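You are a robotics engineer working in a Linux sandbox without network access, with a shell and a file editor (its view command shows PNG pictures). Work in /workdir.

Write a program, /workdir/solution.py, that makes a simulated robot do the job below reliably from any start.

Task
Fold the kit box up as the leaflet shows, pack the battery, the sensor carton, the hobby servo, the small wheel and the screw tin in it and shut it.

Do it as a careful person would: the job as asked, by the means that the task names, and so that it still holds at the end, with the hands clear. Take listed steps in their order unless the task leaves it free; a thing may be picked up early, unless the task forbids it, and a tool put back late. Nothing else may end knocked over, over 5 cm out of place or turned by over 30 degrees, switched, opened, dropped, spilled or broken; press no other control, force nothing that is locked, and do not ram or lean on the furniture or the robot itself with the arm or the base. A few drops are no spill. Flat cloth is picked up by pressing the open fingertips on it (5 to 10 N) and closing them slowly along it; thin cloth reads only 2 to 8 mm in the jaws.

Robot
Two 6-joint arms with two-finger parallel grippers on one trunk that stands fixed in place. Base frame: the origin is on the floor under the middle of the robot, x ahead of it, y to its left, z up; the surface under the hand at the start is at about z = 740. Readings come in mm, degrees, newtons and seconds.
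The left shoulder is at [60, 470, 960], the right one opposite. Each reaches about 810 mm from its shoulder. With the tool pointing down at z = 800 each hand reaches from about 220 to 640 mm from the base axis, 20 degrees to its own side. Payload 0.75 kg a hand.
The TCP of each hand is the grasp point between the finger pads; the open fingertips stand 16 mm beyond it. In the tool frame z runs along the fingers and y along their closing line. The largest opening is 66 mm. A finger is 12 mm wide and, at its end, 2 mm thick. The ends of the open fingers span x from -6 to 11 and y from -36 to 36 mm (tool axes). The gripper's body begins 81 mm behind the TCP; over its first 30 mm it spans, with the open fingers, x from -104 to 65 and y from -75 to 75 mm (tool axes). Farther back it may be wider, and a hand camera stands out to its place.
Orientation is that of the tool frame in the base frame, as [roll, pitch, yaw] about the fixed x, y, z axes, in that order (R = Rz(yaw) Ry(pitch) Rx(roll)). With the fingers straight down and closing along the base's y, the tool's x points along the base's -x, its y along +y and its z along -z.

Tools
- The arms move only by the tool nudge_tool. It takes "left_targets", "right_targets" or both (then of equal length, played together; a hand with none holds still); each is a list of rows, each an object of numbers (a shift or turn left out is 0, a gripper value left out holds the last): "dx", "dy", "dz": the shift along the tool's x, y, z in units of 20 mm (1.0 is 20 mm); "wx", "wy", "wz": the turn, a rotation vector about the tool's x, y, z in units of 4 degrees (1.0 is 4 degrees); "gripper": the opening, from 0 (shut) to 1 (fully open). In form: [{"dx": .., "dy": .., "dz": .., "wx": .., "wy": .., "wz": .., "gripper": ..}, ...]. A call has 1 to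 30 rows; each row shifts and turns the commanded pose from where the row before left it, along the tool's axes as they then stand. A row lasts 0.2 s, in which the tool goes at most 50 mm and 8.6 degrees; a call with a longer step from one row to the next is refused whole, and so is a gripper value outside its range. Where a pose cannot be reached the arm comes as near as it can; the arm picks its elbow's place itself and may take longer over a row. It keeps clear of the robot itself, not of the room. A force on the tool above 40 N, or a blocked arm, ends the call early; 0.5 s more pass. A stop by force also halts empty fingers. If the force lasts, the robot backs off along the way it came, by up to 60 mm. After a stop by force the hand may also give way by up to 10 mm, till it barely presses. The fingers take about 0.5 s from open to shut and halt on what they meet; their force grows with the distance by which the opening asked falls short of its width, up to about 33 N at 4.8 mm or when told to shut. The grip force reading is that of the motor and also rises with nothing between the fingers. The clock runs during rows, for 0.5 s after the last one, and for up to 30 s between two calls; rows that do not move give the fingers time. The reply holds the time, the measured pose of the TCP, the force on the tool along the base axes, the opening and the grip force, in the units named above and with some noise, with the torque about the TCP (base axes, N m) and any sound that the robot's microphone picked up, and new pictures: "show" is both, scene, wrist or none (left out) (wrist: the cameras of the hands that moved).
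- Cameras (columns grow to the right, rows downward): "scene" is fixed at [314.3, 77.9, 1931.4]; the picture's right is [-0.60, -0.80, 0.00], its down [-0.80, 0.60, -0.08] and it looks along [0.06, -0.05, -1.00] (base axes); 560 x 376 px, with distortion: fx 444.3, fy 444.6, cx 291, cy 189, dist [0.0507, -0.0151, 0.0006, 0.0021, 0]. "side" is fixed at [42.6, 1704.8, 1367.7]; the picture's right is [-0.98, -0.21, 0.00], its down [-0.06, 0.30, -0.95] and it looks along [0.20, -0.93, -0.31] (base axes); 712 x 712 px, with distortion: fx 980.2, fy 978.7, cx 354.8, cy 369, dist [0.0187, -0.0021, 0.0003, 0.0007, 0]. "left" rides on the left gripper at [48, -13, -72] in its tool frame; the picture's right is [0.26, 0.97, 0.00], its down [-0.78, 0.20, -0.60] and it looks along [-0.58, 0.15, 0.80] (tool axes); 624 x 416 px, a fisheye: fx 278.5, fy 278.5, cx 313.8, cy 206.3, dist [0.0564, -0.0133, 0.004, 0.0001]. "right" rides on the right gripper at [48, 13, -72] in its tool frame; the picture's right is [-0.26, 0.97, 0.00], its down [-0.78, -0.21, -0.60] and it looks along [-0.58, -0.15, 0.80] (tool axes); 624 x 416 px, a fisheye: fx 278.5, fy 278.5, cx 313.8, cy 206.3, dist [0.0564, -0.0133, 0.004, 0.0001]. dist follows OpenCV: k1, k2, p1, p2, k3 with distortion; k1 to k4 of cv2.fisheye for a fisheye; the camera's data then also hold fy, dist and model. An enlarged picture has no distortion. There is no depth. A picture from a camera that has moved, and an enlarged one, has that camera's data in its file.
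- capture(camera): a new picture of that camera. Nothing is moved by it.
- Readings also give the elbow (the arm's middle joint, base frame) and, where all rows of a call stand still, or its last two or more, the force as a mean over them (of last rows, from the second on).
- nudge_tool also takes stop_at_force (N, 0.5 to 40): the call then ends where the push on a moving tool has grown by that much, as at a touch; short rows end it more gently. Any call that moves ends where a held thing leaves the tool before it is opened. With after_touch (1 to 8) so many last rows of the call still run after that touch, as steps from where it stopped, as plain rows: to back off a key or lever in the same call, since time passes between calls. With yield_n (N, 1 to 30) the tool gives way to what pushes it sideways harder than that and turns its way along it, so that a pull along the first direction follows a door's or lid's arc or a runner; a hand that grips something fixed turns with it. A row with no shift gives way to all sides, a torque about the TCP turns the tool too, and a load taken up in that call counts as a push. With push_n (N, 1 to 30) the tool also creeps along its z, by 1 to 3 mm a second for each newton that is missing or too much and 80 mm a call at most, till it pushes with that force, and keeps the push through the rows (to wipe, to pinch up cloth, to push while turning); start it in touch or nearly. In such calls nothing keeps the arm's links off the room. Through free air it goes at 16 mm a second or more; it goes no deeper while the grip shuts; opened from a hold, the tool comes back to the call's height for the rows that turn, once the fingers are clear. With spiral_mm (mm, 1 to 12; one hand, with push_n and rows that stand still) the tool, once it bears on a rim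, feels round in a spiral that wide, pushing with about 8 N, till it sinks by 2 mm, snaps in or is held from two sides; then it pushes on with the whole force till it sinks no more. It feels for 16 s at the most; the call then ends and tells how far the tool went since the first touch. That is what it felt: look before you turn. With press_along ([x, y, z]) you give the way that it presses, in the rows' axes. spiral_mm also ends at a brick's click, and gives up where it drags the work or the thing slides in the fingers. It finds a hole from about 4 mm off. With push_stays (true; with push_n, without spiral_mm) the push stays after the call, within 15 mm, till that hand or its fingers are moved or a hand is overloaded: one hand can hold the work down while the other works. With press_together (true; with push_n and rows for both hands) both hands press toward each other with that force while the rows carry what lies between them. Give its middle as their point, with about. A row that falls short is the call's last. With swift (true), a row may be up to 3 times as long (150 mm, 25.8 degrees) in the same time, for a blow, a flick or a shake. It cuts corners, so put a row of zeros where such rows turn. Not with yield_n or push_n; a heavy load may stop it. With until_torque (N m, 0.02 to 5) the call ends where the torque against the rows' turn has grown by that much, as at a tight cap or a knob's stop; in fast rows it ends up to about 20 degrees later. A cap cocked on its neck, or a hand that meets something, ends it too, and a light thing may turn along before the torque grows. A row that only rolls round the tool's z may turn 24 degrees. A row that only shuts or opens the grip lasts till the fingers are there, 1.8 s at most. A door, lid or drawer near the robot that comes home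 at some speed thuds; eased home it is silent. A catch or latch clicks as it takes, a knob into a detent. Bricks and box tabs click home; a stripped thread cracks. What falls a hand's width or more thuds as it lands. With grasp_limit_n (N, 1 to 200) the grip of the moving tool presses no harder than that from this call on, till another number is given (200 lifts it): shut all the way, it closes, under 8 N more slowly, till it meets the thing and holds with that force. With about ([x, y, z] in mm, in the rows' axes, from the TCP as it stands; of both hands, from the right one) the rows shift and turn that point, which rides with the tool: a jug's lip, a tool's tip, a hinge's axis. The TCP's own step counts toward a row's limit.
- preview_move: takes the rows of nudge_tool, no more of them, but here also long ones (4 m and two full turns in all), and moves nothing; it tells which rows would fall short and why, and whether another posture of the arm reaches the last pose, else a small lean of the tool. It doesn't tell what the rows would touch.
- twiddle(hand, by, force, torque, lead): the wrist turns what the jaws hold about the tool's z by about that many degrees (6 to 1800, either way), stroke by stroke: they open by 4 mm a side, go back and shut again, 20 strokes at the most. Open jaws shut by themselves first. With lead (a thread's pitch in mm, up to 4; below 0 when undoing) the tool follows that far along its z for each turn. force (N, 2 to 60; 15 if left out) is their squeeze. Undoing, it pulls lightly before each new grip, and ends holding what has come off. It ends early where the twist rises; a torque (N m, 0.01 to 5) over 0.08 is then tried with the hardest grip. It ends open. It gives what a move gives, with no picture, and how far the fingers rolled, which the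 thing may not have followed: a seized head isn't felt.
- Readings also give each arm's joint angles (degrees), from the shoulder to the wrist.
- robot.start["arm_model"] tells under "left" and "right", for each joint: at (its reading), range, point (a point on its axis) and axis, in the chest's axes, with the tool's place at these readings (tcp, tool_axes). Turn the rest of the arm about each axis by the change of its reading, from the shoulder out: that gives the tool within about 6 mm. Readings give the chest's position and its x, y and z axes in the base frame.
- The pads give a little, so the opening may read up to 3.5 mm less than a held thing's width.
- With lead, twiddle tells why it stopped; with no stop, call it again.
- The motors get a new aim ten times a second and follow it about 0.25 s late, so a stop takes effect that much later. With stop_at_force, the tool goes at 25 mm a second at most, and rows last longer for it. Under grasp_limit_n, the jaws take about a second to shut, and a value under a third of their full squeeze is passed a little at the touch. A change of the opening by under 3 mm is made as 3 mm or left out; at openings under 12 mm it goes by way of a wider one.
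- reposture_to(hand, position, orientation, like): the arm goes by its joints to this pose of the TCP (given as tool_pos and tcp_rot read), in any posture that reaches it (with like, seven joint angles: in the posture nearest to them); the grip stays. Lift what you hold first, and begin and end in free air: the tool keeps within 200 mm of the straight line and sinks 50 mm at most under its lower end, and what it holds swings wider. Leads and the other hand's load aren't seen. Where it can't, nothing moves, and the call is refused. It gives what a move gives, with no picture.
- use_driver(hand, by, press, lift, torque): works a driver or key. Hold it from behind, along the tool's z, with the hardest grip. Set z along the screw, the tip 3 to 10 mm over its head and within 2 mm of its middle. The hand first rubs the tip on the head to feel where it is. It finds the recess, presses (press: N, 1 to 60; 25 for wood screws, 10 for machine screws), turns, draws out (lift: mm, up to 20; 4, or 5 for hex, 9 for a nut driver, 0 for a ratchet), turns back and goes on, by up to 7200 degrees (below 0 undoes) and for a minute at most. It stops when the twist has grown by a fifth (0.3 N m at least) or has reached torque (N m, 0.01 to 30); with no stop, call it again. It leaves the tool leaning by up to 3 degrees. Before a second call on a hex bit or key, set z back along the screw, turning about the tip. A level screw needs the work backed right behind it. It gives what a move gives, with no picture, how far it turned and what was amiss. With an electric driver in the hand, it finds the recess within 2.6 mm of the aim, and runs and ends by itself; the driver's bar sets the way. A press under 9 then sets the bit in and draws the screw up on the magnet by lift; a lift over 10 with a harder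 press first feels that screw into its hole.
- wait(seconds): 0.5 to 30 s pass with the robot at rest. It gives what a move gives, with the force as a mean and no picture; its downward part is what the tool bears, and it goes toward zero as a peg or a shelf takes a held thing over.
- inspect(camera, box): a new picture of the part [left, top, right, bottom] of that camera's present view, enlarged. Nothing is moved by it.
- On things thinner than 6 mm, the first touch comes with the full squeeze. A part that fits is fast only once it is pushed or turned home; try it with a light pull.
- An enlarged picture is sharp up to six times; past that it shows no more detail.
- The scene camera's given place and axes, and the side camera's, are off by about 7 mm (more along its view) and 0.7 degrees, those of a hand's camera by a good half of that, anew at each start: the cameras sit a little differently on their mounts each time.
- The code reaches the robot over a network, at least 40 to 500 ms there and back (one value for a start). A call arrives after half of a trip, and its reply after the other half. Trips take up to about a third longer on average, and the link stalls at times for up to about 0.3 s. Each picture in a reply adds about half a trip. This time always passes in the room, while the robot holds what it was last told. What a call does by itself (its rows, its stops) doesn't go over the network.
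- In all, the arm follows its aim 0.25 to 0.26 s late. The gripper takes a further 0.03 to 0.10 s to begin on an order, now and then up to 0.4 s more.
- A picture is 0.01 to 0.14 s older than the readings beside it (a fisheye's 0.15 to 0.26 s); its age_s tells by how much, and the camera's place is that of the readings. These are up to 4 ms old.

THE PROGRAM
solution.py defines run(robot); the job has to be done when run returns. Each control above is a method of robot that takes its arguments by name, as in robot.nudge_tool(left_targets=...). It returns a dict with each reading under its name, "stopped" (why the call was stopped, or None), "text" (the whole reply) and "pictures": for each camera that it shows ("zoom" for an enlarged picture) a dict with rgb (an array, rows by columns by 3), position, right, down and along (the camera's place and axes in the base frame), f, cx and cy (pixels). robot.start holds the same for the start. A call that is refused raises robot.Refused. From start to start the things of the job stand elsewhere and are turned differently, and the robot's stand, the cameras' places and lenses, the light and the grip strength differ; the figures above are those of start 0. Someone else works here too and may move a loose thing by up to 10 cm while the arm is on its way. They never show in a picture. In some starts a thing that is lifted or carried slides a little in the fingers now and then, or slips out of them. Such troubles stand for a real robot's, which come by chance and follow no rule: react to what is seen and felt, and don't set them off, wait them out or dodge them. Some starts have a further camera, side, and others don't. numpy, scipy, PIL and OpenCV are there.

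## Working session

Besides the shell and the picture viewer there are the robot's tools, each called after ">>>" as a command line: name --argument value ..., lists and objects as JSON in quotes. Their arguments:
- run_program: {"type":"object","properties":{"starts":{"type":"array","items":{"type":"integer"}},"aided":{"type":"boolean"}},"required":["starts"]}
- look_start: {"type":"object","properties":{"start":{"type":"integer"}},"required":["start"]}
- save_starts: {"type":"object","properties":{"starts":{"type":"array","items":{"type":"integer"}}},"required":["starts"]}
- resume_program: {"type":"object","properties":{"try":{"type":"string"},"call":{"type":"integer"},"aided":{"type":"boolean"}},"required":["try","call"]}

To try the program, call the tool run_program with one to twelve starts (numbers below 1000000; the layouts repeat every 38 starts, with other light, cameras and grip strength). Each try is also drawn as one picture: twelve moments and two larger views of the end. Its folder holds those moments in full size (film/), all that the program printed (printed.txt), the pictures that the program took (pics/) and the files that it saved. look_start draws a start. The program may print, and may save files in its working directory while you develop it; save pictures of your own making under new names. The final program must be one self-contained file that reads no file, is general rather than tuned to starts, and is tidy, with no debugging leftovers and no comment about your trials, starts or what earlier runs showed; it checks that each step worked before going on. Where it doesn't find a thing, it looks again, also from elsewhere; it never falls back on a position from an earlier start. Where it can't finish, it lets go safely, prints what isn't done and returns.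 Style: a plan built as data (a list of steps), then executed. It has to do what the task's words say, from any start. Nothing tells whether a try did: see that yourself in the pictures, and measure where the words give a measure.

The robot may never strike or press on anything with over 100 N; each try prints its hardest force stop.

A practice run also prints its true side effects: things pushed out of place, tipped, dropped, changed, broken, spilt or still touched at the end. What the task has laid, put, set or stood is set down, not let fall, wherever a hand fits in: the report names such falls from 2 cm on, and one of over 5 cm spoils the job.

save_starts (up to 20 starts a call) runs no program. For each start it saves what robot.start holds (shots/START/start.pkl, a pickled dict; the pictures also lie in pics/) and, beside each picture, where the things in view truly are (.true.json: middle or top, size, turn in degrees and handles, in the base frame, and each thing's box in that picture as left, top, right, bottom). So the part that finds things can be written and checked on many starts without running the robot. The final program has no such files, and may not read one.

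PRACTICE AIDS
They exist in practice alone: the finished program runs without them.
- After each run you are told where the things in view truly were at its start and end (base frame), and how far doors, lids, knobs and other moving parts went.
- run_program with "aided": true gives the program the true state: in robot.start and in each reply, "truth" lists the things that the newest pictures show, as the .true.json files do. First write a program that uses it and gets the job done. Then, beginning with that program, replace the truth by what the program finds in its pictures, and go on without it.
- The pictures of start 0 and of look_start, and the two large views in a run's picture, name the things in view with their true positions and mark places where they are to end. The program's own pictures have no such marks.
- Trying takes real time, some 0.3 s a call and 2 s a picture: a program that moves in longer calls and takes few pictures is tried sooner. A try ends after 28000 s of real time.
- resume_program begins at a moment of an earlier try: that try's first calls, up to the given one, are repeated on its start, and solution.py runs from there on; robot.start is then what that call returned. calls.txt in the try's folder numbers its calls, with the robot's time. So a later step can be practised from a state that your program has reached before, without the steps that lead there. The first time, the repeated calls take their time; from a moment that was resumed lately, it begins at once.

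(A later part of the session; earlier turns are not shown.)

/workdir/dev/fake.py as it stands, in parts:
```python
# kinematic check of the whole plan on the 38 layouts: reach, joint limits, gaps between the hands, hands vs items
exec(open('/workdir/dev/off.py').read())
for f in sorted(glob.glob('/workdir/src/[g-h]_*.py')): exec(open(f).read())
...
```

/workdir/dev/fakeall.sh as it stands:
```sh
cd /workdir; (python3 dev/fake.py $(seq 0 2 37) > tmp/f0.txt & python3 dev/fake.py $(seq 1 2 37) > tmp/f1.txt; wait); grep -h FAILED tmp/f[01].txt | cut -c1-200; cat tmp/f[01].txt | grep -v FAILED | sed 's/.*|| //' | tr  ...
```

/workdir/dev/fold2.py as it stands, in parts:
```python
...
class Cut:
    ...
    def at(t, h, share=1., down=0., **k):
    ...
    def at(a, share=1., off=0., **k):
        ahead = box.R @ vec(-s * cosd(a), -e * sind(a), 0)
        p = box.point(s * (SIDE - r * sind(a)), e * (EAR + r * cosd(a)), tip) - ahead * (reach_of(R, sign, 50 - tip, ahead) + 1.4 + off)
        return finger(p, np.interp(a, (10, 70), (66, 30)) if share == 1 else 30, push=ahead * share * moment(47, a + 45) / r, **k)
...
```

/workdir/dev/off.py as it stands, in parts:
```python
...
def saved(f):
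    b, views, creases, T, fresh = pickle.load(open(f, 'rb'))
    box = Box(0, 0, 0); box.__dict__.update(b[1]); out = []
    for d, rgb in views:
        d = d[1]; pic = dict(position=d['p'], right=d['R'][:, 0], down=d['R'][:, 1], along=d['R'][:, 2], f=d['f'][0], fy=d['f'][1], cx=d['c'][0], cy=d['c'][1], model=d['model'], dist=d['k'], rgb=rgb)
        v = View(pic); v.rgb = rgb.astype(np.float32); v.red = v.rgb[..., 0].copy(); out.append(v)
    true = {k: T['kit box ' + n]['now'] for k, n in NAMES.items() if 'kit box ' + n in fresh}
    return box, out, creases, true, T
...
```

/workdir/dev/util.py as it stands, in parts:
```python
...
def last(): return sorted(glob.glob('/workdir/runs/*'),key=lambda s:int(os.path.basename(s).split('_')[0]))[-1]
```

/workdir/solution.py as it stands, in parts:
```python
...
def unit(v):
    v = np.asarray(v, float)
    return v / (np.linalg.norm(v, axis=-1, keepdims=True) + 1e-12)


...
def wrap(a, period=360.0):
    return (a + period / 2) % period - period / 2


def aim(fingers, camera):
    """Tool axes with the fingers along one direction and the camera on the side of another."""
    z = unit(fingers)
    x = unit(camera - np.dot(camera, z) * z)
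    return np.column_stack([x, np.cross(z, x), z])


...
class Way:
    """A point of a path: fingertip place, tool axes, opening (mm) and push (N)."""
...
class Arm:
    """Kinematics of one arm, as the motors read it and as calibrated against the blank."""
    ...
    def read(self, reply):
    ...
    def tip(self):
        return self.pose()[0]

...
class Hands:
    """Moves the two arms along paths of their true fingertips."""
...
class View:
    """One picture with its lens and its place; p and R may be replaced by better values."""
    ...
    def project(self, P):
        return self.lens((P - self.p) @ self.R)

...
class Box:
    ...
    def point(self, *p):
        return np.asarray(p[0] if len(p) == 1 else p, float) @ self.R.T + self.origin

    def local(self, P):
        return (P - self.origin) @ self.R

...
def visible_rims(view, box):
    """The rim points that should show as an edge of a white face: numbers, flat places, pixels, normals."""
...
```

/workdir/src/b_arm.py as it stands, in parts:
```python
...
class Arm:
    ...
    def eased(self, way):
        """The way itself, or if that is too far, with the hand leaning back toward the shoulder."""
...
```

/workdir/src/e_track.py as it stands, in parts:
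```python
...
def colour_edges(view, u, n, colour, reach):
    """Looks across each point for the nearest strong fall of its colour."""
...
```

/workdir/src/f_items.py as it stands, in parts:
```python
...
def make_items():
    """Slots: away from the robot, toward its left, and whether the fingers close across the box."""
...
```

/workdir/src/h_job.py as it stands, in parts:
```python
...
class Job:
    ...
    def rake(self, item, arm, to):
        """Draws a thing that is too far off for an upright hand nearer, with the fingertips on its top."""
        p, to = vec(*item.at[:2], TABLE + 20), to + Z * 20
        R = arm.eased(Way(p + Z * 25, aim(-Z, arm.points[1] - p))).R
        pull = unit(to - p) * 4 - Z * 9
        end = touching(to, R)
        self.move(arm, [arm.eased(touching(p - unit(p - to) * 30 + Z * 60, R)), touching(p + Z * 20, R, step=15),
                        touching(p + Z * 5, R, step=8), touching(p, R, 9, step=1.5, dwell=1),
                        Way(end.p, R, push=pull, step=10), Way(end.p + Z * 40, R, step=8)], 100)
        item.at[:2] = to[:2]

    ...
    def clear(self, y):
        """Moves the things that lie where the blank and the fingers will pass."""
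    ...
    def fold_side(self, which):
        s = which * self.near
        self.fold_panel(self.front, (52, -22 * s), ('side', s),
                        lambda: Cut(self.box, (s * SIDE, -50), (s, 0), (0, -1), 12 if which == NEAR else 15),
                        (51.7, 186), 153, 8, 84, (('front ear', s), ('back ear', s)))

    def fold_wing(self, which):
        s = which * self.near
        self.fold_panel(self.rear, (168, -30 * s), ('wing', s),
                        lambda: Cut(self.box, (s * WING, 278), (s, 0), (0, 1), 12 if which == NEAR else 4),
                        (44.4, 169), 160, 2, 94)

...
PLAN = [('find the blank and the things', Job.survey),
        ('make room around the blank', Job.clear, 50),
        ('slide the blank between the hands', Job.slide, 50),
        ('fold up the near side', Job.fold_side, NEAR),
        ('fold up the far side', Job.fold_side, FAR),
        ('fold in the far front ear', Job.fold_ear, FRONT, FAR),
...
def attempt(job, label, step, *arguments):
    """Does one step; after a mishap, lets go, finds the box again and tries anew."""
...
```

```bash
cd /workdir && python3 - <<'E'
p='src/h_job.py'; s=open(p).read()
s=s.replace("(52, -22 * s)","(52, -32 * s)").replace("(168, -30 * s)","(168, -44 * s)")
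s=s.replace("R = arm.eased(Way(p + Z * 25, aim(-Z, arm.points[1] - p))).R","R = arm.eased(Way(p + unit(p - to) * 8, aim(-Z, arm.points[1] - p))).R")
open(p,'w').write(s)
E
python3 dev/fake.py 29 1 36
cat > dev/harness.py <<'E'

# ================================================================ dev harness (not in the final program)
import json, pickle, time, os, traceback
from PIL import Image
np.set_printoptions(precision=1, suppress=True, linewidth=200)
_out = open('out.txt', 'w')
def say(*a): print(*a, file=_out, flush=True)
NAMES = {'front': 'front wall', 'top': 'wall top', 'inner': 'inner wall', 'back': 'back wall', 'lid': 'lid', 'flap': 'lid flap'}
for _s, _w in ((1, 'right'), (-1, 'left')):
    NAMES.update({('side', _s): _w + ' side', ('front ear', _s): _w + ' front ear', ('back ear', _s): _w + ' back ear', ('wing', _s): _w + ' lid wing'})
def short(name): return name if isinstance(name, str) else ('R' if name[1] > 0 else 'L') + ''.join(w[0] for w in name[0].split())
class Spy:
    def __init__(s, robot, n=0):
        s._r = robot; s.start = robot.start; s.Refused = robot.Refused; s.n = n; s.truth = {}; s.fresh = set(); s.log = open('log.jsonl', 'w'); s.note(robot.start); s.last = robot.start; s.tag = ''; s.peak = 0
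    def note(s, r):
        if r.get('truth'):
            s.fresh = {t['name'] for t in r['truth']}
            s.truth.update({t['name']: t for t in r['truth']})
    def __getattr__(s, name):
        def f(**k):
            s.n += 1
            try: r = getattr(s._r, name)(**k)
            except s.Refused as e:
                say(s.n, 'REFUSED', name, e); raise
            s.note(r)
            if 'clock' in r: s.last = r
            d = {a: b for a, b in r.items() if a not in ('pictures', 'text')}
            d['n'] = s.n; d['call'] = name; d['tag'] = s.tag; d['pics'] = list(r.get('pictures') or [])
            if not d['pics']: d.pop('truth', None)
            s.log.write(json.dumps(d, default=str) + '\n'); s.log.flush()
            odd = {a: b for a, b in d.items() if not a.startswith(('left_', 'right_', 'chest', 'clock', 'truth', 'n', 'call', 'tag', 'pics', 'stop')) and 'joints allow' not in a and b and name not in ('inspect', 'capture')}
            if odd: say(s.n, '!!', str(odd)[:200])
            return r
        return f
    def true(s, c):
        n = 'kit box ' + NAMES[c]; return '%.0f' % s.truth[n]['now'] if n in s.fresh else '?'
    def folds(s): return ' '.join('%s=%s' % (short(c), s.true(c)) for c in NAMES if s.true(c) not in ('?', '0', '-0'))
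def pack(o):
    t = type(o).__name__
    if t == 'Arm': return ('@arm', o.name)
    if t == 'Hands': return ('@hands', {a.name: dict(a.__dict__) for a in o.arms}, o.clicks)
    if t == 'Item': return ('@item', o.name, o.at, o.score)
    if t in ('Box', 'View'): return ('@' + t, {k: pack(v) for k, v in o.__dict__.items() if k not in ('rgb', 'red', 'blueness', 'hidden')})
    if isinstance(o, dict): return {pack(k): pack(v) for k, v in o.items()}
    if isinstance(o, (list, tuple)): return type(o)(pack(v) for v in o)
    return o
def save(job, i):
    spy = job.hands.robot
    pickle.dump((spy.n, i, spy.truth, {k: pack(v) for k, v in job.__dict__.items()}), open('ck_%d.pkl' % spy.n, 'wb'))
def load(robot, path):
    n, i, truth, d = pickle.load(open('/workdir/runs/' + path, 'rb'))
    spy = Spy(robot, n); spy.truth = {**truth, **spy.truth}
    hands = Hands.__new__(Hands); hands.robot = spy; hands.reply = robot.start; hands.clicks = d['hands'][2]
    for name, a in d['hands'][1].items():
        arm = Arm.__new__(Arm); arm.__dict__.update(a); setattr(hands, name, arm)
    hands.arms = hands.left, hands.right
    def un(o):
        if isinstance(o, tuple) and o and isinstance(o[0], str) and o[0].startswith('@'):
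            if o[0] == '@arm': return getattr(hands, o[1])
            if o[0] == '@hands': return hands
            if o[0] == '@item':
                x, = [it for it in make_items() if it.name == o[1]]; x.at, x.score = o[2:]; return x
            c = globals()[o[0][1:]]; x = c.__new__(c); x.__dict__.update({k: un(v) for k, v in o[1].items()}); return x
        if isinstance(o, dict): return {un(k): un(v) for k, v in o.items()}
        if isinstance(o, (list, tuple)): return type(o)(un(v) for v in o)
        return o
    job = Dev.__new__(Dev); job.__dict__.update({k: un(v) for k, v in d.items()})
    return job, i
def overlay(view, box, name):
    im = cv2.resize((255 * (view.rgb / 255) ** .7).astype('u1'), None, fx=1.5, fy=1.5, interpolation=cv2.INTER_LINEAR)
    rims = visible_rims(view, box)
    if rims:
        good, e = colour_edges(view, *rims[2:], 2.5)
        for a, b, g in zip(rims[2], e, good): cv2.circle(im, tuple(int(c) for c in np.round((a * 1.5 + .25) * 4)), 6, (0, 255, 0) if g and np.linalg.norm(a - b) < 2 else (255, 0, 0), -1, cv2.LINE_AA, 2)
    Image.fromarray(im).save(name, quality=85)
_track = track; _shares = []
def track(*a, **k):
    r = _track(*a, **k); _shares.append(r); return r
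_seen = [None]
class Dev(Job):
    def view(s, arm, way=None, height=110):
        v = _seen[0] = super().view(arm, way, height); spy = s.hands.robot
        pickle.dump((pack(s.box), [(pack(v), cv2.imencode('.png', v.rgb.astype('u1'))[1])], None, spy.truth, spy.fresh), open('v%03d.pkl' % spy.n, 'wb'))
        return v
    def look(s, arm, way=None, creases=(), folds=None, height=110):
        spy = s.hands.robot; _shares.clear(); score = -99; _seen[0] = None
        try:
            score = super().look(arm, way, creases, folds, height); return score
        finally:
            if _seen[0]:
                t = spy.truth.get('kit box'); b = s.box
                say(spy.n, ' look', arm.name[0], b.at, 'err', np.r_[b.at[:2] - t['centre'][:2], wrap(b.at[2] - t['yaw'])] if t else '', 'share %.2f/%d' % (_shares[-1], len(_shares)), 's%.0f' % score if folds else '', ' '.join('%s=%.0f(%s)' % (short(c), b.fold[c], spy.true(c)) for c in creases), '|', spy.folds() if len(creases) else '')
                overlay(_seen[0], b, 'o%03d.jpg' % spy.n)
    def tell(s, tag):
        b = s.box
        say(s.hands.robot.n, '  ', tag, ' | '.join('%s %s F%s w%.0f' % (a.name[0], b.local(a.tip()).round().astype(int), (a.force @ b.R).round().astype(int), a.width) for a in s.hands.arms))
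    def move(s, arm, ways, height=None, **k):
        try: super().move(arm, ways, height, **k)
        finally:
            if arm.push.any() or k.get('grasp_limit_n'): s.tell('miss %s' % ((arm.tip() - arm.goal[0]) @ s.box.R))
    def items_now(s, items):
        T = s.hands.robot.truth
        for it in items:
            say(s.hands.robot.n, ' item', it.name, it.at, '%.2f' % it.score, 'true', T[it.name]['centre'] if it.name in T else None, T[it.name]['yaw'] if it.name in T else None)
    def search(s, items, scene): super().search(items, scene); s.items_now(items)
    def spot(s, item): arm = super().spot(item); s.items_now([item]); return arm
    def overview(s):
        v = super().overview(); Image.fromarray(v.rgb.astype('u1')).save('s%03d.jpg' % s.hands.robot.n); return v
    def let_go(s):
        s.peek('trouble'); super().let_go()
    def peek(s, tag, at=(0, 30, 25), half=220):
        spy = s.hands.robot
        if not spy.truth: return
        cam = 'side' if 'side' in FIXED else 'scene'
        v = FIXED[cam]; P = s.box.point(at); u = v.project(P); k = half * v.f[0] / np.linalg.norm(P - v.p); W, H = v.size
        box = [int(max(0, u[0] - k)), int(max(0, u[1] - k * H / W)), int(min(W, u[0] + k)), int(min(H, u[1] + k * H / W))]
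        if box[2] - box[0] < 20 or box[3] - box[1] < 20: return
        im = spy.inspect(camera=cam, box=box)['pictures']['zoom']['rgb']
        Image.fromarray((255 * (im / 255.) ** .7).astype('u1')).save('p%03d_%s.jpg' % (spy.n, tag), quality=90)
        say(spy.n, '  peek', tag, spy.folds())
FIXED = {}
def run(robot):
    if RESUME:
        job, first = load(robot, RESUME); FIXED.update(pickle.load(open('/workdir/runs/' + RESUME.split('/')[0] + '/fixed.pkl', 'rb')))
        for c, d in FIXED.items(): FIXED[c] = View.__new__(View); FIXED[c].__dict__.update(d[1])
    else:
        job, first = Dev(Spy(robot)), 0; FIXED.update({c: View(p) for c, p in robot.start['pictures'].items() if c in ('scene', 'side')})
    pickle.dump(pack(FIXED), open('fixed.pkl', 'wb'))
    spy = job.hands.robot
    global print
    try:
        for i, (label, step, *args) in list(enumerate(PLAN))[first:LAST]:
            save(job, i); spy.tag = label; say(spy.n, '== %d %s t=%.0f' % (i, label, spy.last['clock']))
            def logged(job, *args):
                try: getattr(job, step.__name__)(*args)
                except Failed as e:
                    say(spy.n, 'TROUBLE', e, [f.name for f in traceback.extract_tb(e.__traceback__)][1:]); job.tell('at'); raise
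            if not attempt(job, label, logged, *args):
                say(spy.n, 'GAVE UP', label); return
        save(job, i + 1); job.let_go(); say(spy.n, 'DONE t=%.0f' % spy.last['clock'])
    except Exception:
        say('CRASH', traceback.format_exc())
E
sed -i '/^    global print/d' dev/harness.py
cat > dev/build.sh <<'E'
#!/bin/bash
# usage: build.sh [RESUME ck path or -] [LAST step] [extra files]   (dev build);  build.sh final
cd /workdir
if [ "$1" = final ]; then cat src/[a-h]_*.py > solution.py
else r=${1:--}; { cat src/[a-h]_*.py dev/harness.py "${@:3}"; [ "$r" = - ] && echo "RESUME = None" || echo "RESUME = '$r'"; echo "LAST = ${2:-99}"; } > solution.py; fi
python3 -m py_compile solution.py
E
python3 - <<'E'
p='/workdir/dev/off.py'; s=open(p).read()
s=s.replace("    for d, rgb in views:\n","    for d, rgb in views:\n        if rgb.ndim < 3: rgb = cv2.imdecode(rgb, 1)\n")
open(p,'w').write(s)
E
dev/build.sh
```

```text
29 744s x 410 edge 290; tin [ 313 -299]->[ 320 -380]; servo [730 236]->[580 290] || fold up the far side: gap 14; fold up the far wing: gap 2; pack the hobby servo: left q5 -9
1 709s x 372 edge 160 || fold up the far side: gap 14; fold in the near front ear: left q5 11; fold up the far wing: gap 2
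36 735s x 389 edge 200; battery [519 293]->[540 340] || fold up the far side: gap 14; fold up the far wing: gap 2
```

```bash
cd /workdir && ls && wc -l src/* dev/* && cat dev/build.sh
```

```text
__pycache__
dev
pics
runs
shots
solution.py
src
start0
tmp
    54 src/a_geom.py
   261 src/b_arm.py
   176 src/c_cam.py
   203 src/d_box.py
   122 src/e_track.py
    84 src/f_items.py
   277 src/g_paths.py
   625 src/h_job.py
     6 dev/build.sh
    21 dev/e1.py
    14 dev/e10.py
    14 dev/e11.py
    19 dev/e12.py
    13 dev/e13.py
    18 dev/e14.py
    18 dev/e15.py
    15 dev/e16.py
    16 dev/e17.py
     9 dev/e18.py
    15 dev/e19.py
    13 dev/e2.py
    13 dev/e20.py
    16 dev/e21.py
    23 dev/e22.py
    21 dev/e23.py
    11 dev/e24.py
    28 dev/e25.py
    24 dev/e26.py
    11 dev/e27.py
    20 dev/e28.py
    18 dev/e29.py
    18 dev/e3.py
    11 dev/e30.py
     9 dev/e31.py
    17 dev/e32.py
    17 dev/e33.py
    16 dev/e34.py
    17 dev/e35.py
    15 dev/e36.py
    28 dev/e37.py
    50 dev/e4.py
    18 dev/e5.py
    20 dev/e6.py
    19 dev/e7.py
    22 dev/e8.py
    25 dev/e9.py
    68 dev/fake.py
     1 dev/fakeall.sh
    51 dev/fold1.py
   114 dev/fold2.py
    36 dev/fold3.py
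    59 dev/fold4.py
    10 dev/fold5.py
   141 dev/harness.py
    29 dev/job0.py
    57 dev/lib0.py
    15 dev/mont.py
    31 dev/off.py
     3 dev/show.sh
    14 dev/util.py
    68 dev/vis0.py
  3177 total
#!/bin/bash
# usage: build.sh [RESUME ck path or -] [LAST step] [extra files]   (dev build);  build.sh final
cd /workdir
if [ "$1" = final ]; then cat src/[a-h]_*.py > solution.py
else r=${1:--}; { cat src/[a-h]_*.py dev/harness.py "${@:3}"; [ "$r" = - ] && echo "RESUME = None" || echo "RESUME = '$r'"; echo "LAST = ${2:-99}"; } > solution.py; fi
python3 -m py_compile solution.py
```

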